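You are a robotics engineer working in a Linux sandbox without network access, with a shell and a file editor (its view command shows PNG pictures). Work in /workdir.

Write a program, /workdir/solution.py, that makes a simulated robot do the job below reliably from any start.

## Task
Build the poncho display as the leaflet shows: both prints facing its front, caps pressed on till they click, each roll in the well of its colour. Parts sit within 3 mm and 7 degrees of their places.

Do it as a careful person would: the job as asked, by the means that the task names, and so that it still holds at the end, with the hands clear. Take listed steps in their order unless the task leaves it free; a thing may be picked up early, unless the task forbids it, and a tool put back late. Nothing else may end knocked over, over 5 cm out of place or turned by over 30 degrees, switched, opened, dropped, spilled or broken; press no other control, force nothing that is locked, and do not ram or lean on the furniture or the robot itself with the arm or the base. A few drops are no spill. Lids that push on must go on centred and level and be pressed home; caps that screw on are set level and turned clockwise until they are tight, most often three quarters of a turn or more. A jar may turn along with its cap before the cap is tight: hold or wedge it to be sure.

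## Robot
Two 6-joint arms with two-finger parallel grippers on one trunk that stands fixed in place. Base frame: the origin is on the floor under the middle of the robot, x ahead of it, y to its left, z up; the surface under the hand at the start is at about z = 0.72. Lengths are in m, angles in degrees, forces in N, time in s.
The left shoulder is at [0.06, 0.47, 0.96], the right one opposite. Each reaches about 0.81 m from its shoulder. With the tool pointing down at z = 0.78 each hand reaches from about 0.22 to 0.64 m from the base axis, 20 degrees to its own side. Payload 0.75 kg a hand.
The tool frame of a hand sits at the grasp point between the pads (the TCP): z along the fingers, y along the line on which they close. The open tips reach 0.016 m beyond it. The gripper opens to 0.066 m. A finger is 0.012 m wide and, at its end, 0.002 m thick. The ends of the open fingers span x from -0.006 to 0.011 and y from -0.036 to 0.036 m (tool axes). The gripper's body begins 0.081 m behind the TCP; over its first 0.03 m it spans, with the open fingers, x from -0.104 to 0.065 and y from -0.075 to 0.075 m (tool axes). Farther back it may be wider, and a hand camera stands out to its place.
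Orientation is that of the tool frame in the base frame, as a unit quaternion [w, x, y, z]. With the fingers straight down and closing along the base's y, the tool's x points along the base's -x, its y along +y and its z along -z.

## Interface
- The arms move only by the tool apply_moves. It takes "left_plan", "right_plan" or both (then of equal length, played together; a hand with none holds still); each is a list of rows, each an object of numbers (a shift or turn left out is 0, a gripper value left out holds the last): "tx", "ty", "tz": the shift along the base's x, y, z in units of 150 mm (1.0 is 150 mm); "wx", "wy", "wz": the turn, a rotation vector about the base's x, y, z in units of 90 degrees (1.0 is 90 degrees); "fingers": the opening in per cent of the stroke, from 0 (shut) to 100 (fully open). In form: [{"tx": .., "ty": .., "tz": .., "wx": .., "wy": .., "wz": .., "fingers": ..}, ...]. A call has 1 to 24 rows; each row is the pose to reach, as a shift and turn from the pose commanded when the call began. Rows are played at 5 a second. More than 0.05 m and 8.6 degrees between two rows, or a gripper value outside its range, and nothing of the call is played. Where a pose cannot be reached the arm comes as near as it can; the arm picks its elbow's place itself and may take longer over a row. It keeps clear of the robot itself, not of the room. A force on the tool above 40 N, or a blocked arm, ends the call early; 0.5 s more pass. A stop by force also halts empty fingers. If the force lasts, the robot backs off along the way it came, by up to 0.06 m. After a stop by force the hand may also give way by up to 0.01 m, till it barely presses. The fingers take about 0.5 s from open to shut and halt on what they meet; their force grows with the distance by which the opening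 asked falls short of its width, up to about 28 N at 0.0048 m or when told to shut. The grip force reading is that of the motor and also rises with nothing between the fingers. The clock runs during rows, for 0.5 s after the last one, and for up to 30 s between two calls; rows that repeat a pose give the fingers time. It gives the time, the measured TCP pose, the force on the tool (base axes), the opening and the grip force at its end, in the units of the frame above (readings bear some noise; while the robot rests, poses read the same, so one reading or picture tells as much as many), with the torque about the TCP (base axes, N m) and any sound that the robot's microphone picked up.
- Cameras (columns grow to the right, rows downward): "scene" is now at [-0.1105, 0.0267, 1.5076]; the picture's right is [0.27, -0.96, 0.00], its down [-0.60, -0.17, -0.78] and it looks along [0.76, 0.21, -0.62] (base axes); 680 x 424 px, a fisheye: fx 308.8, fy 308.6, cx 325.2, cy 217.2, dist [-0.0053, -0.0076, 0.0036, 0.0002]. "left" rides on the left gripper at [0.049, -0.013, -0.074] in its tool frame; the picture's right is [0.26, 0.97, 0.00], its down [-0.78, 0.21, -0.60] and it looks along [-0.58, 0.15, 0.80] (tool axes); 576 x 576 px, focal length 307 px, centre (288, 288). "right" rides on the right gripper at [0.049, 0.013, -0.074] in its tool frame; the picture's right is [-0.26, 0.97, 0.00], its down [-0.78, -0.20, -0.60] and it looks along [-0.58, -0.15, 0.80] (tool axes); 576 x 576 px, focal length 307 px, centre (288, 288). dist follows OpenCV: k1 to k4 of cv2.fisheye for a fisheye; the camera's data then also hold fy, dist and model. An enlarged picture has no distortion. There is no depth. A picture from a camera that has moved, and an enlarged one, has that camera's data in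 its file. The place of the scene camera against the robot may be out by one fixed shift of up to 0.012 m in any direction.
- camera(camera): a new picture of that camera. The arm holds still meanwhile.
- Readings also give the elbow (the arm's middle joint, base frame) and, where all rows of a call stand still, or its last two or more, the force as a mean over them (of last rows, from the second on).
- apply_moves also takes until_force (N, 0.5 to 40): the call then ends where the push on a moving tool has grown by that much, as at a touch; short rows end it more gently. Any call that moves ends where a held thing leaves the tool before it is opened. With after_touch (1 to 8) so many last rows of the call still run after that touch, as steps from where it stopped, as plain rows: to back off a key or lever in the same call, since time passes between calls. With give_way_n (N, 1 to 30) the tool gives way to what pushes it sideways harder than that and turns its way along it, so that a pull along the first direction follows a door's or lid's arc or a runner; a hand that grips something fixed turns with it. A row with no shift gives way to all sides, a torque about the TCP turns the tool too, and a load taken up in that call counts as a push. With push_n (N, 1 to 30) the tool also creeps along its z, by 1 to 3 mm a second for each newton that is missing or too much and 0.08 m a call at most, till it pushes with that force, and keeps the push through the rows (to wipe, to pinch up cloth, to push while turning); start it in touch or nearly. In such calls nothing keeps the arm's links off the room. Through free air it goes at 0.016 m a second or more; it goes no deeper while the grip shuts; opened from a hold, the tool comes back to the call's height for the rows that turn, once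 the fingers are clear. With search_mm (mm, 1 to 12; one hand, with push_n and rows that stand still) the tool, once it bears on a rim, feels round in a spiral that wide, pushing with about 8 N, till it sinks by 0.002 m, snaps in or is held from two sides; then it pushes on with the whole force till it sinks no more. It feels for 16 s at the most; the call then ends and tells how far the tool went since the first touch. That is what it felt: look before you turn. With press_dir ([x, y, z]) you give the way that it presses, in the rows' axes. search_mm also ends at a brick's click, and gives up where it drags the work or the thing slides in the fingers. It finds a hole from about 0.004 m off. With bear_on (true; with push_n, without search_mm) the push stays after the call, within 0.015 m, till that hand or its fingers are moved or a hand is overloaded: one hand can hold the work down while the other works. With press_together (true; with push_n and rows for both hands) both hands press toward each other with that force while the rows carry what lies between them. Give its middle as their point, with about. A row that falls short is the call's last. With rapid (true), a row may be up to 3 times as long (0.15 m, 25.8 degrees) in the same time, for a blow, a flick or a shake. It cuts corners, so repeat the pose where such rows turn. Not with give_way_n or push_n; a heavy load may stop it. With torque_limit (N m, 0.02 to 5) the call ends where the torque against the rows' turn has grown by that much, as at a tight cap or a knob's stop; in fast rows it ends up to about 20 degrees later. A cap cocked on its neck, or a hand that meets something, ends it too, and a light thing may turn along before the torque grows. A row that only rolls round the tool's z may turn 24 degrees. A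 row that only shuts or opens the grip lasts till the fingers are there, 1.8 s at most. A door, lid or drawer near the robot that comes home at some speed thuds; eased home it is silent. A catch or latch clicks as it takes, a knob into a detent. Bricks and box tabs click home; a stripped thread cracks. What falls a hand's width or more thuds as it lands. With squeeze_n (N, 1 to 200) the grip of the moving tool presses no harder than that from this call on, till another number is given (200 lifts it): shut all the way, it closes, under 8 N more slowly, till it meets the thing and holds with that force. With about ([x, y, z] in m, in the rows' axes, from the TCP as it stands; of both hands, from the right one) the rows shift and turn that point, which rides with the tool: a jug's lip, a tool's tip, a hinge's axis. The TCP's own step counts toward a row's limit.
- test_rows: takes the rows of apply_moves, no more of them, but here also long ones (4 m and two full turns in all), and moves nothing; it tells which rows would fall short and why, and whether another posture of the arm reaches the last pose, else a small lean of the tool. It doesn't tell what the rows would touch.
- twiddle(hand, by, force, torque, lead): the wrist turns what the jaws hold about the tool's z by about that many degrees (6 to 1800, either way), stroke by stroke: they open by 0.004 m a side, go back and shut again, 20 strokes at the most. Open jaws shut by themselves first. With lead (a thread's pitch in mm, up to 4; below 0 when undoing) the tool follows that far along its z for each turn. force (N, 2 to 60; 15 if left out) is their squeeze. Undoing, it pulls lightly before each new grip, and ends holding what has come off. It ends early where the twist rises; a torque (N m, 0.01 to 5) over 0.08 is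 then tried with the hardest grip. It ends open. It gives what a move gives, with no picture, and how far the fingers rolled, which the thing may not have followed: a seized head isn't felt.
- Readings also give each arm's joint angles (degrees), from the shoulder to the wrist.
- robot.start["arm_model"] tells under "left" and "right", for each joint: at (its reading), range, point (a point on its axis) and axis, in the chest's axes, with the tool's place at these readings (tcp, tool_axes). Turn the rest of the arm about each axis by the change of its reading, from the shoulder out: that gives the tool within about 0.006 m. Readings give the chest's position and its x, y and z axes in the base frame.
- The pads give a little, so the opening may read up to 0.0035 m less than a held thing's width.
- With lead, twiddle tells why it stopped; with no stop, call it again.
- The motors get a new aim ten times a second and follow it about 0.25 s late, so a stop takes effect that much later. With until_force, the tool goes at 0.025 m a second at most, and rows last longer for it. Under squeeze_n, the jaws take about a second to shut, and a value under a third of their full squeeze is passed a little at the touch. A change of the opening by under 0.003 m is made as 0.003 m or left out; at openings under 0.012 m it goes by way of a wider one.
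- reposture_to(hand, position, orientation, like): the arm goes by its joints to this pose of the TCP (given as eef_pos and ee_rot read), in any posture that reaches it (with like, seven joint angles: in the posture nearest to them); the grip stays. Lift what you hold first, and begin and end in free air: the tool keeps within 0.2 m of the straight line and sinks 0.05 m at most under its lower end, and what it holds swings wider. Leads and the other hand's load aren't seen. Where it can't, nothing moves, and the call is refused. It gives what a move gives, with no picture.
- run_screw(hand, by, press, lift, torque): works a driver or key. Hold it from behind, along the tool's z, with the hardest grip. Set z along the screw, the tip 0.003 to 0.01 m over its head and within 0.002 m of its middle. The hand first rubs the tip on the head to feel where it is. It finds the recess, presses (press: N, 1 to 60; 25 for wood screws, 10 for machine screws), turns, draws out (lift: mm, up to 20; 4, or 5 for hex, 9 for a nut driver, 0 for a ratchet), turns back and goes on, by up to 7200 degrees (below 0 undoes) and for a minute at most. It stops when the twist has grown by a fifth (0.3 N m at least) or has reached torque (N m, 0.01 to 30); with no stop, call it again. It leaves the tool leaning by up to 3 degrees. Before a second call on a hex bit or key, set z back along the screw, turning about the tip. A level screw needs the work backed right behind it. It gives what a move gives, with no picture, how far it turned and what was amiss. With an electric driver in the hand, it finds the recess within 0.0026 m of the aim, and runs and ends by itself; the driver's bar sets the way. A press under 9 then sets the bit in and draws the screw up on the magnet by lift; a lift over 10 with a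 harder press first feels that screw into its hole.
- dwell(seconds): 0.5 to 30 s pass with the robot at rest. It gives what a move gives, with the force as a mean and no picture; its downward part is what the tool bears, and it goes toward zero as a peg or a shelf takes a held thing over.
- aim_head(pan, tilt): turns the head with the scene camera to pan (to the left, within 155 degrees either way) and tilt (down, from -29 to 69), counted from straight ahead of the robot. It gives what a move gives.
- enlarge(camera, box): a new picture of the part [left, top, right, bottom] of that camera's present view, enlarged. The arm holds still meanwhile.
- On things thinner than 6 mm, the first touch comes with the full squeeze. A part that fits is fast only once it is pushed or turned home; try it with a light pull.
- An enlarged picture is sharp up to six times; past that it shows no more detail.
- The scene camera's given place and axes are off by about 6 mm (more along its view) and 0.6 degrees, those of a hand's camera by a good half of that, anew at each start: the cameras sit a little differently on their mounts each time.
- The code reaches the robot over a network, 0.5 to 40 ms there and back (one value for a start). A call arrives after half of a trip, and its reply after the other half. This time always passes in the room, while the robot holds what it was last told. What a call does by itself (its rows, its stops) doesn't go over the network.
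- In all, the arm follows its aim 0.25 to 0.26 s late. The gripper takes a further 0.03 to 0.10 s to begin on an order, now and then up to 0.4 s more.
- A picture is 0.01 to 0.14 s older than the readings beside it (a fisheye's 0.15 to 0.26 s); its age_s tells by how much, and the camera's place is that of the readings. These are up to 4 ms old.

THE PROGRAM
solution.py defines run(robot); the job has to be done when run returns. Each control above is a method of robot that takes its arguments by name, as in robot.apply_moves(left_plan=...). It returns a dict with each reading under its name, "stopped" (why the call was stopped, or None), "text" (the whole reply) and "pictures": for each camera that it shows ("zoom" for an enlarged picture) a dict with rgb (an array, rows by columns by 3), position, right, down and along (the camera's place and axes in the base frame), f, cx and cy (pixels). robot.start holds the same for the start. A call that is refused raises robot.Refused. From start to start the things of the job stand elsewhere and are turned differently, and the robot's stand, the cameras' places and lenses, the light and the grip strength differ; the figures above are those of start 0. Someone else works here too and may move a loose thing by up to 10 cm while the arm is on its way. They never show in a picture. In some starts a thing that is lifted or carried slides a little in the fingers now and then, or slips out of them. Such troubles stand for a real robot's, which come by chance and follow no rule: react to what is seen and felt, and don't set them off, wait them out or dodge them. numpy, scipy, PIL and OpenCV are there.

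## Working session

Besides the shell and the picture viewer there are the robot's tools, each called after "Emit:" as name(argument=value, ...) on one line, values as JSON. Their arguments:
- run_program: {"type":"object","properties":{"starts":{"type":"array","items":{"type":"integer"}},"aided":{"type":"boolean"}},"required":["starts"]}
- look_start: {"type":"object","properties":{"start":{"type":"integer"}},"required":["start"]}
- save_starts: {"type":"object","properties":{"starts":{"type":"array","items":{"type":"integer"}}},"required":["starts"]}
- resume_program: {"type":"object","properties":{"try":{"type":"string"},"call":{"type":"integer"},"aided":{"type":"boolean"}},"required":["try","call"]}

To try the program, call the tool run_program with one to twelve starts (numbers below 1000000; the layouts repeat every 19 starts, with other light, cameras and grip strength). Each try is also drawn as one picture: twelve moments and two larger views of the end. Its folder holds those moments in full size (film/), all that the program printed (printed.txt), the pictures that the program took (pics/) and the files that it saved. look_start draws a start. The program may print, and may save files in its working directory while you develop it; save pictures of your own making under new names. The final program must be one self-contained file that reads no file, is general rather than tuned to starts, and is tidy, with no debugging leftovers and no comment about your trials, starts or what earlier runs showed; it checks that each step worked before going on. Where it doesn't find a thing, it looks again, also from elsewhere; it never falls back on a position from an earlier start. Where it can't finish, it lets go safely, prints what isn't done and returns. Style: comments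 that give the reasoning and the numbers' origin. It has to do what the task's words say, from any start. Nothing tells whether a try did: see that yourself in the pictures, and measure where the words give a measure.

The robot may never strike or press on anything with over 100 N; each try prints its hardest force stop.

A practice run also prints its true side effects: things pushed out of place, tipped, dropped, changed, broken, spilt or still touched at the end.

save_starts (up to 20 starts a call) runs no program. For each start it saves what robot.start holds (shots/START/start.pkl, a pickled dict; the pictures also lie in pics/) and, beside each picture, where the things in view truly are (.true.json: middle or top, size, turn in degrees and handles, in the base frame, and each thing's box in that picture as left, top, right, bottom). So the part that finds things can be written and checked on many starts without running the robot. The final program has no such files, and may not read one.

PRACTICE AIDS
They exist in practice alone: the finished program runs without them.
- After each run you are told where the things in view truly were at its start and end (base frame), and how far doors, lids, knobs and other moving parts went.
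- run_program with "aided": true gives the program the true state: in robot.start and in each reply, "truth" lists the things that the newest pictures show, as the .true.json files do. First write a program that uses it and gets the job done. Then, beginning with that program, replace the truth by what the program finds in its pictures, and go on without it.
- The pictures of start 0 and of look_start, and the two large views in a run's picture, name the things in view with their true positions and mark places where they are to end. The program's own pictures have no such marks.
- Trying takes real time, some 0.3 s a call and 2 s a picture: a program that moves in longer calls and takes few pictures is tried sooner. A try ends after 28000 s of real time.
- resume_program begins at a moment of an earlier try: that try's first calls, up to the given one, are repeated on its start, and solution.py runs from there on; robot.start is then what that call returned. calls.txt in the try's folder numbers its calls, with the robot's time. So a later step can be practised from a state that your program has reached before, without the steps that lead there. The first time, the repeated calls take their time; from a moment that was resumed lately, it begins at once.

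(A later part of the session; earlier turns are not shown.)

```bash
cd /workdir && cat src/a_geometry.py src/b_shapes.py
```

```text
"""Builds the poncho display in the leaflet's order: posts, sign, caps, strip, rolls.

The arms are soft and their readings are degrees off, while the fits have half a millimetre of
play. So one Kalman filter holds the errors of the arms and cameras together with the poses of
all parts, and is fed by matching the parts' edges in the pictures. A planner picks hand and
grip for each part, and sets a part down for a new grip where no single grip will do.

Lengths are in metres. Poses are 4 x 4 matrices; a small change of pose is a twist, a shift
followed by a rotation vector. Angles are in radians, but for the turn_* helpers and leans.
"""
import itertools
from contextlib import contextmanager, suppress
from dataclasses import dataclass, field
from functools import cached_property

import cv2
import numpy as np
from scipy.optimize import linear_sum_assignment
from scipy.sparse.csgraph import dijkstra
from scipy.spatial import ConvexHull
from scipy.spatial.transform import Rotation

MM = 0.001
DEG = np.pi / 180


class Trouble(Exception):
    """A step did not work out; the text says what was seen or felt."""


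# ---------------------------------------------------------------------------------- poses

def spin(vector):
    vector = np.asarray(vector, float)
    return Rotation.from_rotvec(vector.reshape(-1, 3)).as_matrix().reshape(vector.shape + (3,))


def pose(rotation, place):
    rotation, place = np.asarray(rotation, float), np.asarray(place, float)
    result = np.zeros(np.broadcast_shapes(rotation.shape[:-2], place.shape[:-1]) + (4, 4))
    result[..., :3, :3], result[..., :3, 3], result[..., 3, 3] = rotation, place, 1
    return result


def shift(x=0.0, y=0.0, z=0.0):
    return pose(np.eye(3), np.stack(np.broadcast_arrays(x, y, z), -1))


def turn(axis, degrees):
    return pose(spin(np.multiply.outer(np.radians(degrees), axis)), np.zeros(3))


def turn_x(degrees):
    return turn((1, 0, 0), degrees)


def turn_y(degrees):
    return turn((0, 1, 0), degrees)


def turn_z(degrees):
    return turn((0, 0, 1), degrees)


def inverse(frame):
    back = np.swapaxes(frame[..., :3, :3], -1, -2)
    return pose(back, -(back @ frame[..., :3, 3:])[..., 0])


def carry(frame, points):
    """The points, given in a frame (or in each of a stack of frames), in that frame's parent."""
    return points @ np.swapaxes(frame[..., :3, :3], -1, -2) + frame[..., None, :3, 3]


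def twist(change):
    return pose(spin(change[..., 3:]), change[..., :3])


def untwist(frame):
    turns = Rotation.from_matrix(frame[..., :3, :3].reshape(-1, 3, 3)).as_rotvec()
    return np.concatenate([frame[..., :3, 3], turns.reshape(frame.shape[:-2] + (3,))], -1)


def adjoint(frame):
    """Takes a twist given in a frame to that frame's parent."""
    rotation, result = frame[:3, :3], np.zeros((6, 6))
    result[:3, :3] = result[3:, 3:] = rotation
    result[:3, 3:] = np.cross(frame[:3, 3], rotation.T).T
    return result


def wrench(point, force):
    return np.r_[force, np.cross(point, force)]


def apart(first, second):
    """Distance and angle between two poses."""
    change = untwist(inverse(first) @ second)
    return np.linalg.norm(change[..., :3], axis=-1), np.linalg.norm(change[..., 3:], axis=-1)


def between(first, second, shares):
    """Poses on the straight way from one pose to another."""
    return first @ twist(np.multiply.outer(shares, untwist(inverse(first) @ second)))


def yaw_of(frame):
    return np.degrees(np.arctan2(frame[1, 0], frame[0, 0]))


def tilt_of(frame):
    return np.degrees(np.arccos(np.clip(frame[2, 2], -1, 1)))


def wrapped(degrees, period=360):
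    return (degrees + period / 2) % period - period / 2


def unit(vectors):
    return vectors / (np.linalg.norm(vectors, axis=-1, keepdims=True) + 1e-12)


def spread(shifts, turns):
    """Covariance of a pose from standard deviations in millimetres and degrees."""
    return np.diag(np.r_[np.ones(3) * shifts * MM, np.ones(3) * turns * DEG] ** 2)


# --------------------------------------------------------------------------------- solids

@dataclass
class Solid:
    """A convex body, for telling what hides what and what would touch what."""
    corners: np.ndarray
    planes: np.ndarray

    @classmethod
    def around(cls, points):
        points = np.array(points, float)
        hull = ConvexHull(points)
        return cls(points[hull.vertices], np.unique(hull.equations.round(6), axis=0))

    def at(self, frame):
        return Solid(carry(frame, self.corners), self.planes @ inverse(frame))

    def hides(self, eye, points, grown):
        """Which of the points the body, grown by a margin, hides from an eye."""
        start = self.planes[:, :3] @ eye + self.planes[:, 3] - grown
        rate = self.planes[:, :3] @ (points - eye).T
        share = -start[:, None] / np.where(np.abs(rate) < 1e-12, 1e-12, rate)
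        enters = np.where(rate < 0, share, 0).max(0)
        leaves = np.where(rate < 0, 1, share).min(0)
        return np.maximum(enters, 0) < np.minimum(leaves, 1)

    @cached_property
    def wire(self):
        """Points along the edges, at most 8 mm apart, with the corners among them."""
        on_planes = (np.abs(self.planes[:, :3] @ self.corners.T + self.planes[:, 3:]) < 1e-5).astype(int)
        ends = self.corners[np.argwhere(np.triu(on_planes.T @ on_planes, 1) >= 2)]
        return np.vstack([self.corners] + [np.linspace(a, b, int(np.linalg.norm(a - b) / 0.008) + 2)[1:-1]
                                           for a, b in ends])


def block(xs, ys, zs):
    return Solid.around(list(itertools.product(xs, ys, zs)))


def round_solid(outline, sides=12):
    """A body of revolution about z from (radius, height) pairs."""
    angles = np.arange(sides) * 2 * np.pi / sides
    return Solid.around([(r * np.cos(a), r * np.sin(a), z) for r, z in outline for a in angles])


def both(value):
    return -value, value


# ------------------------------------------------------------------------------- the arms

# Link lengths and joint ranges as robot.start["arm_model"] gives them; its third joint is fixed.
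SIDE = {'left': 1, 'right': -1}
UPPER_ARM = np.array([0.05955, 0.0, 0.3])
FOREARM, HAND = 0.3, 0.19974
LOWEST = np.radians([-175, -104, 2, -175, 0, -175])
HIGHEST = np.radians([175, 70, 178, 175, 126, 175])


def shoulder(hand):
    return np.array([0.06, 0.47 * SIDE[hand], 0.96])


def links(hand, joints):
    """The frame after each of the six joints; the last one is the tool's."""
    q, sign = np.degrees(np.moveaxis(joints, -1, 0)), -SIDE[hand]
    steps = [shift(*shoulder(hand)) @ turn_z(sign * q[0]), turn_y(q[1]),
             shift(*UPPER_ARM) @ turn_y(q[2]), turn_z(sign * q[3]),
             shift(z=FOREARM) @ turn_y(q[4]), turn_z(sign * q[5]) @ shift(z=HAND)]
    return list(itertools.accumulate(steps, np.matmul))


def tool_at(hand, joints):
    return links(hand, joints)[-1]


def jacobian(hand, joints):
    """The twist of the tool, in the base frame, for a turn of each joint."""
    frames, sign = links(hand, joints), -SIDE[hand]
    axes = [sign * f[:3, 2] if k in (0, 3, 5) else f[:3, 1] for k, f in enumerate(frames)]
    return np.array([np.r_[np.cross(f[:3, 3], axis), axis] for f, axis in zip(frames, axes)]).T


def joints_for(hand, tool):
    """The joints for a tool pose (elbow up, wrist bent forward) and the shoulder-to-wrist span."""
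    wrist = tool[..., :3, 3] - HAND * tool[..., :3, 2] - shoulder(hand)
    span, upper = np.linalg.norm(wrist, axis=-1), np.linalg.norm(UPPER_ARM)
    crank = np.arctan2(UPPER_ARM[0], UPPER_ARM[2])
    bend = np.arccos(np.clip((span ** 2 - upper ** 2 - FOREARM ** 2) / (2 * upper * FOREARM), -1, 1))
    swing = np.arctan2(wrist[..., 1], wrist[..., 0])
    lift = (np.arctan2(np.hypot(wrist[..., 0], wrist[..., 1]), wrist[..., 2]) - crank
            - np.arctan2(FOREARM * np.sin(bend), upper + FOREARM * np.cos(bend)))
    rest = inverse(turn_z(swing / DEG) @ turn_y((lift + bend + crank) / DEG)) @ tool
    sign = -SIDE[hand]
    return np.stack([sign * swing, lift, bend + crank,
                     sign * np.arctan2(rest[..., 1, 2], rest[..., 0, 2]),
                     np.arccos(np.clip(rest[..., 2, 2], -1, 1)),
                     sign * np.arctan2(rest[..., 2, 1], -rest[..., 2, 0])], -1), span


def attitude(heading, lean, rolled=False):
    """The tool leaning from straight down toward a heading, its jaws level.

    The hand camera is on the lower side, or on the upper one if the tool is rolled over."""
    return turn_z(heading) @ turn_y(180 - np.asarray(lean)) @ turn_z(180 * np.asarray(rolled))


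# The gripper in the tool frame: the task's figures, and the rest as the scene camera shows it.
STROKE, TIP = 0.066, 0.016
FINGER = Solid.around([(x, y, z) for xs, thick, z in (((-0.006, 0.011), 0.003, TIP),
                                                      ((-0.020, 0.030), 0.033, -0.055),
                                                      ((-0.020, 0.030), 0.036, -0.081))
                       for x in xs for y in (0, thick)])
MIRROR = np.diag([1.0, -1.0, 1.0, 1.0])
HOUSING = [
    Solid.around([(x, y, z) for z in (-0.081, -0.105) for wide, long in ((0.02, 0.075), (0.032, 0.04))
                  for x in both(wide) for y in both(long)]),
    block((0.030, 0.068), both(0.026), (-0.066, -0.100)),
    block((-0.104, -0.030), both(0.023), (-0.081, -0.135)),
    block(both(0.035), both(0.04), (-0.105, -0.23)),
]
UPPER_SOLID = block((-0.035, 0.095), both(0.04), (-0.03, 0.33))
FORE_SOLID = block(both(0.032), both(0.036), (0.0, 0.31))
# The robot's own platform, and the turrets that the arms stand on.
TRUNK = [block((-0.4, 0.184), both(0.62), (0.5, 0.833))] + [
    block((-0.04, 0.15), (0.37 * side, 0.57 * side), (0.8, 1.0)) for side in SIDE.values()]


def fingers(opening):
    return [FINGER.at(side @ shift(y=opening / 2)) for side in (np.eye(4), MIRROR)]


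# ------------------------------------------------------------------------------ the parts

# All sizes are measured on the parts. The board's top is the floor that everything stands on.
BOARD_TOP, TABLE_TOP, PLINTH_HIGH = 0.729, 0.720, 0.040
# In the plinth's frame: origin in the middle of its top, x along it, the front toward -y.
SOCKETS = [(x, 0.050, -0.020) for x in both(0.140)]
WELLS = [(0.05 * k - 0.125, -0.012, -0.020) for k in range(6)]
SLOT = (0.0, -0.058, -0.012)
# In a post's frame: origin in the middle of its foot, the groove toward +x.
POST_HIGH, GROOVE_FLOOR, PEG_X, PEG_HIGH = 0.158, 0.020, -0.002, 0.009

# Hue, its tolerance, and the ranges of saturation and brightness with the board's grey as 1.
# In bright light the warm colours lose red, which shifts them toward green.
COLOURS = {
    'grey': (0, 400, (-1, 0.17), (0.62, 1.45)),
    'pale': (0, 400, (-1, 0.3), (0.6, 9)),
    'teal': (174, 16, (0.28, 0.75), (0.25, 2.0)),
    'cream': (0, 400, (-1, 0.26), (1.05, 9)),
    'wood': (39, 15, (0.15, 0.52), (0.8, 9)),
    'ochre': (42, 9, (0.5, 0.92), (0.25, 2.2)),
    'red': (0, 13, (0.45, 2), (0.5, 9)),
    'orange': (28, 11, (0.45, 2), (0.7, 9)),
    'yellow': (62, 20, (0.4, 2), (0.8, 9)),
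    'green': (127, 24, (0.35, 2), (0.4, 9)),
    'blue': (220, 18, (0.4, 2), (0.4, 9)),
    'purple': (272, 24, (0.35, 2), (0.4, 9)),
}
ROLL_COLOURS = ['red', 'orange', 'yellow', 'green', 'blue', 'purple']


def line(*corners, step=0.003):
    """Samples along a chain of straight edges, as rows of point and direction."""
    rows = []
    for start, end in itertools.pairwise(np.array(corners, float)):
        length = np.linalg.norm(end - start)
        count = max(2, int(length / step))
        # The last millimetres are left out: at a corner the next edge blurs this one.
        shares = 0.5 + ((np.arange(count) + 0.5) / count - 0.5) * max(0.5, 1 - 0.003 / length)
        rows.append(np.c_[start + np.outer(shares, end - start), np.tile(unit(end - start), (count, 1))])
    return np.vstack(rows)


def rectangle(x, y, z, long, wide, step=0.003):
    return line(*[(x + a * long / 2, y + b * wide / 2, z)
                  for a, b in ((-1, -1), (1, -1), (1, 1), (-1, 1), (-1, -1))], step=step)


def box_edges(long, wide, low, high, step=0.003):
    return np.vstack([rectangle(0, 0, z, long, wide, step) for z in (low, high)] + [
        line((x, y, low), (x, y, high), step=step) for x in both(long / 2) for y in both(wide / 2)])


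def circle(x, y, z, radius, count=36):
    a = np.arange(count) * 2 * np.pi / count
    return np.c_[x + radius * np.cos(a), y + radius * np.sin(a), 0 * a + z, -np.sin(a), np.cos(a), 0 * a]


def lattice(xs, ys, zs):
    return np.array(list(itertools.product(xs, ys, zs)), float)


@dataclass(eq=False)
class Shape:
    """One kind of part, with its origin in the middle of its foot and z up."""
    solids: list
    creases: np.ndarray             # sharp edges
    coloured: np.ndarray            # points that show the part's colour from any side
    outline: tuple = ()             # (radius, height) along a round part's wall
    width: float = 0.0              # between the jaws
    opening: float = 0.0            # of the jaws on the way to and from it
    cramped: float = 0.0            # by this much less in its place, for want of room
    high: float = 0.0
    stand: list = field(default_factory=list)   # what holds it on the board
    sure: float = 0.5               # the share of its edges that a picture has to show

    def edges(self, eye):
        """The creases, and the contour that a round wall shows to an eye in the part's frame."""
        if not self.outline:
            return self.creases
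        wall = line(*[(r, 0, z) for r, z in self.outline], step=0.002)
        r, z, out, up = wall[:, 0], wall[:, 2], wall[:, 5], -wall[:, 3]
        cosine = (r - up * (eye[2] - z) / np.maximum(out, 1e-6)) / max(np.hypot(*eye[:2]), 1e-6)
        rows = [self.creases]
        for side in (-1, 1):
            a = np.arctan2(eye[1], eye[0]) + side * np.arccos(np.clip(cosine, -1, 1))
            points = np.c_[r * np.cos(a), r * np.sin(a), z]
            normals = np.c_[out * np.cos(a), out * np.sin(a), up]
            rows.append(np.c_[points, unit(np.cross(normals, points - eye))][np.abs(cosine) < 0.97])
        return np.vstack(rows)


def plate(long, high, feet, colour_heights):
    """A 5 mm plate along x with its print toward -y, between two pairs of blocks."""
    return Shape([block(both(long / 2), both(0.0025), (0, high))], box_edges(long, 0.005, 0, high),
                 lattice(np.linspace(-0.45, 0.45, 13) * long, [0], colour_heights),
                 width=0.005, opening=0.026, cramped=0.006, high=high,
                 stand=[block((x - 0.009, x + 0.009), both(0.02), (0, 0.018)) for x in both(feet)])


def post_edges():
    half, lip, flare, back = 0.011, 0.00315, 0.006, 0.003
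    rows = [rectangle(0, 0, 0, 0.022, 0.022), circle(PEG_X, 0, POST_HIGH + PEG_HIGH, 0.0026, 10),
            line(*[(x, y, POST_HIGH) for x, y in ((half, flare), (half, half), (-half, half), (-half, -half),
                                                  (half, -half), (half, -flare))], step=0.002),
            line((back, -half, POST_HIGH), (back, half, POST_HIGH), step=0.002)]
    rows += [line((x, y, 0), (x, y, POST_HIGH), step=0.005) for x in both(half) for y in both(half)]
    for side in (-1, 1):
        rows += [line((half, side * lip, GROOVE_FLOOR), (half, side * lip, POST_HIGH - 0.007), step=0.005),
                 line((half, side * lip, POST_HIGH - 0.007), (half, side * flare, POST_HIGH),
                      (back, side * flare, POST_HIGH), step=0.002)]
    return np.vstack(rows)


BOARD = Shape([block(both(0.42), both(0.17), (-0.009, 0))], rectangle(0, 0, 0, 0.84, 0.34, 0.008),
              lattice(np.linspace(-0.4, 0.4, 11), np.linspace(-0.15, 0.15, 5), [0]))
PLINTH = Shape(
    [block(both(0.165), both(0.072), (-0.028, 0))],
    np.vstack([box_edges(0.330, 0.144, -0.028, 0, 0.006), rectangle(*SLOT[:2], 0, 0.202, 0.0058, 0.005)]
              + [circle(x, y, 0, 0.0244, 28) for x, y, _ in WELLS]
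              + [rectangle(x, y, 0, 0.0228, 0.0228, 0.002) for x, y, _ in SOCKETS]),
    lattice(np.linspace(-0.155, 0.155, 12), (-0.045, 0.025, 0.067), [0]),
    sure=0.75)      # a shift by one well leaves two thirds of its edges in place
SIGN = plate(0.272, 0.136, 0.085, (0.025, 0.045, 0.128))
STRIP = plate(0.200, 0.040, 0.070, (0.010, 0.031))
POST = Shape([block(both(0.011), both(0.011), (0, POST_HIGH)),
              round_solid([(0.004, POST_HIGH), (0.0026, POST_HIGH + PEG_HIGH)], 8).at(shift(PEG_X))],
             post_edges(), lattice(both(0.007), both(0.007), np.linspace(0.03, 0.155, 8)),
             width=0.022, opening=0.046, high=POST_HIGH + PEG_HIGH,
             stand=[block(both(0.019), both(0.019), (0, 0.018))])
CAP_OUTLINE = [(0.0155, 0), (0.0155, 0.012), (0.005, 0.026), (0.001, 0.034)]
CAP = Shape([round_solid(CAP_OUTLINE[:2]), round_solid([(0.011, 0.012), CAP_OUTLINE[-1]], 8)],
            np.vstack([circle(0, 0, z, radius) for radius, z in CAP_OUTLINE[:2]]),
            np.vstack([circle(0, 0, 0.006, 0.011, 10)[:, :3], lattice([0], [0], (0.008, 0.015, 0.022))]),
            outline=CAP_OUTLINE, width=0.031, opening=0.054, high=0.034)
# A roll's top is rounded off; the label's two borders are its only sharp edges.
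ROLL_OUTLINE = [(0.019, 0)] + [(0.0122 + 0.0068 * np.cos(a), 0.0882 + 0.0068 * np.sin(a))
                               for a in np.radians(np.arange(0, 91, 9))]
ROLL = Shape([round_solid(ROLL_OUTLINE[:2] + ROLL_OUTLINE[-1:])],
             np.vstack([circle(0, 0, z, 0.0192) for z in (0.040, 0.070)]),
             np.vstack([circle(0, 0, z, 0.012, 8)[:, :3] for z in (0.010, 0.026, 0.078, 0.090)]),
             outline=ROLL_OUTLINE, width=0.038, opening=0.058, cramped=0.008, high=0.095,
             stand=[round_solid([(0.026, 0), (0.026, 0.010)])])
PLATES = (SIGN, STRIP)
```

```bash
cd /workdir && cat src/c_vision.py src/d_belief.py
```

```text
# ------------------------------------------------------------------------------- pictures

class View:
    """A pinhole picture from one camera, which stood at a frame of the filter."""

    def __init__(self, picture, eye):
        self.eye, self.rgb, self.focal = eye, picture['rgb'], picture['f']
        self.centre = np.array([picture['cx'], picture['cy']]) - 0.5
        self.size = np.array(self.rgb.shape[1::-1])
        self.smooth = cv2.GaussianBlur(self.rgb.astype(np.float32), (0, 0), 0.8)
        self.grey, self.leeway = None, 0        # leeway widens the ranges of all colours
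        self._grain = {}

    def pixels(self, points):
        return points[..., :2] / np.maximum(points[..., 2:], 0.005) * self.focal + self.centre

    def shows(self, points):
        pixels = self.pixels(points)
        return (points[..., 2] > 0.02) & (pixels > 3).all(-1) & (pixels < self.size - 4).all(-1)

    @staticmethod
    def read(image, pixels):
        """The values of an image at a list or a table of pixels; 0 outside it."""
        shape = pixels.shape[:-1] + image.shape[2:]
        if not pixels.size:
            return np.zeros(shape)
        return cv2.remap(image, pixels.reshape(len(pixels), -1, 2).astype(np.float32), None,
                         cv2.INTER_LINEAR).reshape(shape)

    def trace(self, relative, edges):
        """Edge samples as pixels, their normals there, and the pixels' rate with the part's twist."""
        rotation, points = relative[:3, :3], carry(relative, edges[:, :3])
        lens = np.zeros((len(edges), 2, 3))
        lens[:, 0, 0] = lens[:, 1, 1] = 1
        lens[:, :, 2] = -points[:, :2] / points[:, 2:]
        lens = lens * (self.focal / points[:, 2, None, None]) @ rotation
        along = unit((lens @ edges[:, 3:, None])[..., 0])
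        rates = np.concatenate([lens, np.cross(edges[:, None, :3], lens)], -1)
        return self.pixels(points), np.c_[along[:, 1], -along[:, 0]], rates

    def grain(self, blur):
        """The direction of edges at each pixel, as a doubled angle, with a length up to 1."""
        if blur not in self._grain:
            dx, dy = (cv2.Sobel(self.smooth, -1, *order) / 8 for order in ((1, 0), (0, 1)))
            field_ = np.dstack([(dx * dx - dy * dy).sum(2), 2 * (dx * dy).sum(2)])
            # Faint edges count as much as strong ones once they stand out of the noise.
            length = np.linalg.norm(field_, axis=2, keepdims=True)
            self._grain[blur] = cv2.GaussianBlur(field_ / (length + 4 + 6 * np.median(length)), (0, 0), blur)
        return self._grain[blur]

    @cached_property
    def linear(self):
        """The cameras roll off softly from about level 212; this undoes most of that."""
        over = np.clip((self.smooth - 212) / 43, 0, 0.97)
        return np.minimum(self.smooth, 212) + 43 * np.arctanh(over)

    def balance(self, pixels):
        """Takes the board's grey to be the commonest tint among pixels that should show the board."""
        values = self.read(self.linear, pixels)
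        values = values[values.min(1) > 10]
        if len(values) < 20:
            raise Trouble('the picture shows nothing of the board')
        tints = np.log(values[:, ::2] / values[:, 1:2])
        alike = np.abs(tints[::5, None] - tints).max(-1) < 0.08
        self.grey = np.median(values[alike[alike.sum(1).argmax()]], 0)

    def tones(self, values):
        """Hue, saturation and brightness of a table of colours, with the board's grey as white."""
        return cv2.cvtColor((values / self.grey).astype(np.float32), cv2.COLOR_RGB2HSV)

    def likeness(self, colour):
        """From 0 to 1 at each pixel: how well it has that colour."""
        hue, tolerance, saturations, brightnesses = COLOURS[colour]
        h, s, v = np.moveaxis(self.tones(self.linear), -1, 0)
        margins = [(tolerance - np.abs(wrapped(h - hue))) / 4,
                   (s - saturations[0]) / 0.08, (saturations[1] - s) / 0.08,
                   (v - brightnesses[0]) / 0.15, (brightnesses[1] - v) / 0.15]
        return np.clip(0.5 + self.leeway + np.min(margins, 0), 0, 1).astype(np.float32)

    def edge_near(self, pixels, normals, reach):
        """For each sample, how far along its normal the picture has an edge, and whether it has."""
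        steps = np.arange(-reach - 2, reach + 2.01, 0.5)
        along = np.c_[-normals[:, 1], normals[:, 0]]
        lanes = []
        for side in (-2.0, 0.0, 2.0):
            at = (pixels + side * along)[:, None] + steps[:, None] * normals[:, None]
            lanes.append(cv2.remap(self.smooth, at.astype(np.float32), None, cv2.INTER_LINEAR,
                                   borderMode=cv2.BORDER_REPLICATE))
        profile = np.mean(lanes, 0)
        across = np.linalg.norm(profile[:, 4:] - profile[:, :-4], axis=2)
        aslant = np.linalg.norm(lanes[2] - lanes[0], axis=2)[:, 3:-3] / 2
        before, here, after, steps = across[:, :-2], across[:, 1:-1], across[:, 2:], steps[3:-3]
        # An edge is a step of 5 levels or more that runs within some 25 degrees of the model's.
        peak = (here >= before) & (here > after) & (here > 5) & (aslant < 0.45 * here)
        merit = peak * np.minimum(here, 25) * np.exp(-0.5 * (steps / (0.6 * reach)) ** 2)
        best = np.arange(len(pixels)), merit.argmax(1)
        bend = np.minimum(before[best] - 2 * here[best] + after[best], -1e-6)
        return steps[best[1]] + np.clip(0.25 * (before[best] - after[best]) / bend, -1, 1), merit[best] > 0


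def doubled(normals):
    return np.stack([normals[..., 0] ** 2 - normals[..., 1] ** 2, 2 * normals[..., 0] * normals[..., 1]], -1)


def visible_edges(view, shape, relative, covers=()):
    """The edge samples that are in the picture and not behind anything.

    relative is the part's pose in the camera's frame; covers are (solid, margin) in that frame."""
    eye = inverse(relative)[:3, 3]
    edges = shape.edges(eye)
    edges = edges[view.shows(carry(relative, edges[:, :3]))]
    for solid in shape.solids:
        edges = edges[~solid.hides(eye, edges[:, :3], -0.2 * MM)]
    for solid, margin in covers:
        edges = edges[~solid.hides(np.zeros(3), carry(relative, edges[:, :3]), margin)]
    if shape is POST and len(edges):
        # Seen edge-on, the four edges of the groove's face blur into the outline, and would outvote all others.
        outline = ConvexHull(view.pixels(carry(relative, shape.solids[0].corners))).equations
        pixels, normals, _ = view.trace(relative, edges)
        inside = -pixels @ outline[:, :2].T - outline[:, 2]
        edges = edges[~((inside > 0.02) & (inside < 4) & (np.abs(normals @ outline[:, :2].T) > 0.95)).any(1)]
    return edges


@dataclass
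class Match:
    """How a shape fits a picture."""
    relative: np.ndarray            # its pose in the camera's frame
    count: int                      # edge samples that should be seen
    share: float                    # of those, the share found
    information: np.ndarray = None  # what the edges tell about a twist from that pose
    pull: np.ndarray = None
    merit: float = -np.inf


def first_guesses(view, edges, relative, doubt, count=4):
    """Twists within the doubt at which the edges fall on edges of the picture.

    Every shift in the picture is tried, for a few values of what else the doubt allows."""
    edges = edges[::len(edges) // 160 + 1]
    pixels, normals, rates = view.trace(relative, edges)
    mean = rates.mean(0)
    sway = mean @ doubt @ mean.T + np.eye(2)
    reach = int(min(3.2 * np.sqrt(np.linalg.eigvalsh(sway)[-1]), 130)) + 1
    gain = doubt @ mean.T @ np.linalg.inv(sway)
    sizes, axes = np.linalg.eigh(doubt - gain @ mean @ doubt)
    rest = axes * np.sqrt(np.maximum(sizes, 0))
    _, sizes, axes = np.linalg.svd((normals[:, None] @ rates)[:, 0] @ rest / np.sqrt(len(edges)), full_matrices=False)
    if reach <= 4 and sizes[0] < 1.3:
        return [np.zeros(6)]
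    stride = 1 + reach // 50
    steps = [min(int(2.5 * size / (2 + stride) + 0.4), most) for size, most in zip(sizes, (4, 2, 1))]
    grain = np.pad(view.grain(0.6 + 0.7 * stride), ((reach, reach), (reach, reach), (0, 0)))
    offsets = np.arange(-reach, reach + 1, stride)
    moves = np.stack(np.meshgrid(offsets, offsets), -1)
    unlikely = (moves @ np.linalg.inv(sway) * moves).sum(-1)
    peaks = []
    for values in itertools.product(*[np.arange(-n, n + 1) * 2.5 / (n + 0.5) for n in steps]):
        change = rest @ axes[:3].T @ values
        pixels, normals, _ = view.trace(relative @ twist(change), edges)
        total = np.zeros(moves.shape, np.float32)
        for (x, y), direction in zip(np.clip(pixels + 0.5, 0, view.size - 1).astype(int), doubled(normals)):
            total += grain[y:y + 2 * reach + 1:stride, x:x + 2 * reach + 1:stride] * direction.astype(np.float32)
        score = (total.sum(-1) / len(edges) - 0.006 * (unlikely + np.dot(values, values))).astype(np.float32)
        tops = np.argwhere(score == cv2.dilate(score, np.ones((5, 5))))
        peaks += [(score[y, x], change + gain @ moves[y, x])
                  for y, x in tops[np.argsort(-score[tuple(tops.T)])[:count]]]
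    guesses = []
    for _, change in sorted(peaks, key=lambda peak: -peak[0]):
        if len(guesses) < count and all(np.abs(rates @ (change - other)).mean() > 2.5 for other in guesses):
            guesses.append(change)
    return guesses


def refine(view, shape, expected, doubt, change, covers):
    """Draws the shape's edges onto the picture's, from a first guess of its twist."""
    relative, prior = expected @ twist(change), np.linalg.inv(doubt)
    for reach in (7, 5, 3, 2):
        if reach in (7, 3):
            edges = visible_edges(view, shape, relative, covers)
        if len(edges) < 12:
            return Match(expected, len(edges), 0.0)
        pixels, normals, rates = view.trace(relative, edges)
        miss, found = view.edge_near(pixels, normals, reach)
        rates = (normals[:, None] @ rates)[:, 0]
        # The shapes are true to about 0.15 mm. Neighbouring samples share that error, so a
        # whole part counts as no more than 24 independent ones.
        noise = np.hypot(0.3, 0.15 * MM * view.focal / carry(relative, edges[:, :3])[:, 2])
        weight = found / noise ** 2 / max(1, found.sum() / 24)
        offset, step = untwist(inverse(expected) @ relative), np.zeros(6)
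        for _ in range(3):
            robust = weight / (1 + ((miss - rates @ step) / np.maximum(reach / 4, noise)) ** 2)
            information = rates.T @ (rates * robust[:, None])
            step = np.linalg.solve(information + prior, rates.T @ (robust * miss) - prior @ offset)
        relative, miss = relative @ twist(step), miss - rates @ step
    share = np.mean(found * np.exp(-0.5 * (miss / (0.6 + noise)) ** 2))
    offset = untwist(inverse(expected) @ relative)
    return Match(relative, len(edges), share, information, rates.T @ (robust * miss),
                 share - 0.004 * offset @ prior @ offset)


def match(view, shape, expected, doubt, covers=()):
    """The best fit of a shape near its expected pose in the camera's frame."""
    edges = visible_edges(view, shape, expected, covers)
    if len(edges) < 12:
        return Match(expected, len(edges), 0.0)
    return max((refine(view, shape, expected, doubt, change, covers)
                for change in first_guesses(view, edges, expected, doubt)), key=lambda found: found.merit)


def candidates(view, shape, likeness, rests, allowed):
    """Searches a view for a shape, by its colour and edges, in each of the ways it may rest.

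    allowed(points) tells where in the base frame its middle may be. Gives poses, the best first."""
    eye = view.eye.world()
    camera, stride = inverse(eye), 3
    # Its middle lies on or near a pixel of its colour, even where other things hide that spot.
    near = 7 + int(0.3 * np.ptp(shape.coloured, axis=0).max() * view.focal / max(eye[2, 3] - BOARD_TOP, 0.3))
    rows, columns = np.nonzero(cv2.dilate(likeness, np.ones((near, near)))[::stride, ::stride] > 0.5)
    rays = np.c_[(np.c_[columns, rows] * stride - view.centre) / view.focal, np.ones(len(rows))] @ eye[:3, :3].T
    rays, found = rays[rays[:, 2] < -0.2], []
    for rest in rests:
        middle = carry(rest, shape.coloured).mean(0)
        places = eye[:3, 3] + rays * (middle[2] - eye[2, 3]) / rays[:, 2:]
        places = places[allowed(places)] - middle
        places = places[::len(places) // 4000 + 1]
        moves = (places @ camera[:3, :3].T).astype(np.float32)[:, None]
        probes = carry(camera @ rest, shape.coloured[::len(shape.coloured) // 20 + 1]).astype(np.float32)
        colour = view.read(likeness, view.pixels(moves + probes)).mean(1)
        # Within a tile of 12 cm the shape shows much the same edges.
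        tiles = np.where(colour > 0.4, np.floor(places[:, :2] / 0.12 + 50) @ (100, 1), 0)
        for tile in np.unique(tiles[tiles > 0]):
            chosen = np.flatnonzero(tiles == tile)
            chosen = chosen[np.argsort(-colour[chosen])[:400]]
            relative = camera @ shift(*places[chosen[0]]) @ rest
            edges = visible_edges(view, shape, relative)
            if len(edges) >= 12:
                edges = edges[::len(edges) // 120 + 1]
                points = moves[chosen] - moves[chosen[0]] + carry(relative, edges[:, :3]).astype(np.float32)
                grain = view.read(view.grain(2.0), view.pixels(points))
                score = (grain * doubled(view.trace(relative, edges)[1])).sum(-1).mean(1) + 0.4 * colour[chosen]
                found += [(score[k], shift(*places[chosen[k]]) @ rest) for k in np.argsort(-score)[:40:4]]
    return [frame for _, frame in sorted(found, key=lambda entry: -entry[0])[:400]]


def distinct(frames, points, gap, count):
    """The first few poses that put some points of a shape at least a gap apart."""
    kept = []
    for frame in frames:
        if all(np.linalg.norm(carry(frame, points) - carry(other, points), axis=1).mean() > gap for other in kept):
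            kept.append(frame)
            if len(kept) == count:
                break
    return kept


# ----------------------------------------------------------------------------- the filter

class Belief:
    """The joint covariance of all frames; each frame keeps its own best estimate."""

    def __init__(self):
        self.frames, self.covariance = [], np.zeros((0, 0))

    def join(self, frame, doubt):
        frame.slot = slice(6 * len(self.frames), 6 * len(self.frames) + 6)
        self.frames.append(frame)
        self.covariance = np.pad(self.covariance, (0, 6))
        self.loosen(frame, doubt)

    def loosen(self, frame, doubt, kept=1.0):
        """Adds doubt to a frame, of whose old error a share is kept."""
        self.covariance[frame.slot] *= kept
        self.covariance[:, frame.slot] *= kept
        self.covariance[frame.slot, frame.slot] += doubt

    def rates(self, frame, origin=None):
        """How a frame's pose against another changes with the state, as a twist in its own axes."""
        result = np.zeros((6, len(self.covariance)))
        for link, sign in ((frame, 1), (origin, -1)):
            while link is not None:
                result[:, link.slot] += sign * link.rates()
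                link = link.parent
        return adjoint(inverse(frame.world())) @ result

    def doubt(self, frame, origin=None):
        rates = self.rates(frame, origin)
        return rates @ self.covariance @ rates.T

    def fuse(self, frame, origin, found):
        """Takes in a match of a frame's shape in a picture from the camera at origin."""
        rates = self.rates(frame, origin)
        doubt = rates @ self.covariance @ rates.T + spread(0.05, 0.02)
        offset = untwist(inverse(frame.world()) @ origin.world() @ found.relative)
        after = np.linalg.inv(np.linalg.inv(doubt) + found.information)
        gain = self.covariance @ rates.T @ np.linalg.inv(doubt)
        change = gain @ after @ (found.pull + found.information @ offset)
        self.covariance -= gain @ (doubt - after) @ gain.T
        self.covariance = (self.covariance + self.covariance.T) / 2
        for each in self.frames:
            each.correct(change[each.slot])

    def saved(self):
        return self.covariance.copy(), [dict(vars(frame)) for frame in self.frames]

    def restore(self, saved):
        self.covariance = saved[0].copy()
        for frame, values in zip(self.frames, saved[1]):
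            vars(frame).update(values)

    @contextmanager
    def supposing(self):
        """Whatever is moved within this context goes back to where it was."""
        before = self.saved()
        try:
            yield
        finally:
            self.restore(before)


class Frame:
    """An estimated pose against a parent frame, or against the base."""

    def __init__(self, belief, local, doubt, parent=None):
        self.belief, self.local, self.parent = belief, local, parent
        belief.join(self, doubt)

    def world(self):
        return self.local if self.parent is None else self.parent.world() @ self.local

    def rates(self):
        return adjoint(self.world())

    def correct(self, change):
        self.local = self.local @ twist(change)


class Joints:
    """An arm's readings and the constant offsets by which its joints truly differ from them."""
    parent = None

    def __init__(self, belief, hand):
        self.belief, self.hand, self.reading, self.offset = belief, hand, np.zeros(6), np.zeros(6)
        # The task says that a hand lies some millimetres and up to 6 degrees off: the degrees
        # have to be in the wrist, as the long links would make centimetres of them.
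        belief.join(self, np.diag(np.radians([1.0, 1.0, 1.5, 3.5, 3.5, 3.5]) ** 2))

    def true(self):
        return self.reading + self.offset

    def world(self):
        return tool_at(self.hand, self.true())

    def rates(self):
        return jacobian(self.hand, self.true())

    def correct(self, change):
        self.offset = self.offset + change
        # A linear step leaves an error of the order of its square.
        self.belief.loosen(self, np.eye(6) * (0.5 * change @ change) ** 2)


class Part(Frame):
    """A thing of the job. Its parent is the tool that holds it, the plinth it sits in, or none."""

    def __init__(self, belief, name, shape, colour):
        super().__init__(belief, np.eye(4), spread(1, 1))
        self.name, self.shape, self.colour = name, shape, colour
        self.known = False

    def solids(self):
        frame = self.world()
        return [solid.at(frame) for solid in self.shape.solids]

    def corners(self):
        return np.vstack([solid.corners for solid in self.solids()])

    def unsettle(self, doubt, kept=1.0):
        """Adds doubt, but none about a round part's own axis: no picture would ever settle that."""
        axes = np.r_[np.ones(5), 0 if self.shape.outline else 1]
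        self.belief.loosen(self, doubt * np.outer(axes, axes), kept)

    def put(self, frame, doubt, parent=None):
        """Starts the estimate anew from a pose in the base frame."""
        self.parent, self.known = parent, True
        self.local = frame if parent is None else inverse(parent.world()) @ frame
        self.unsettle(doubt, kept=0.0)

    def move(self, change):
        """Changes the estimate in its own axes; its error stays the same motion in the room."""
        into, covariance = adjoint(inverse(change)), self.belief.covariance
        self.local = self.local @ change
        covariance[self.slot] = into @ covariance[self.slot]
        covariance[:, self.slot] = covariance[:, self.slot] @ into.T

    def lose(self):
        """Keeps the last pose only as a hint for the search."""
        self.local, self.parent, self.known = self.world(), None, False

    def twins(self):
        """The turns after which a post or a roll looks much the same; a lying one may be end for end."""
        turns = turn_z(np.arange(0, 360, 90 if self.shape is POST else 360))
        if self.shape in (POST, ROLL) and tilt_of(self.world()) > 45:
            high = self.shape.solids[0].corners[:, 2].max()
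            turns = np.vstack([turns, shift(z=high) @ turn_x(180) @ turns])
        return turns
```

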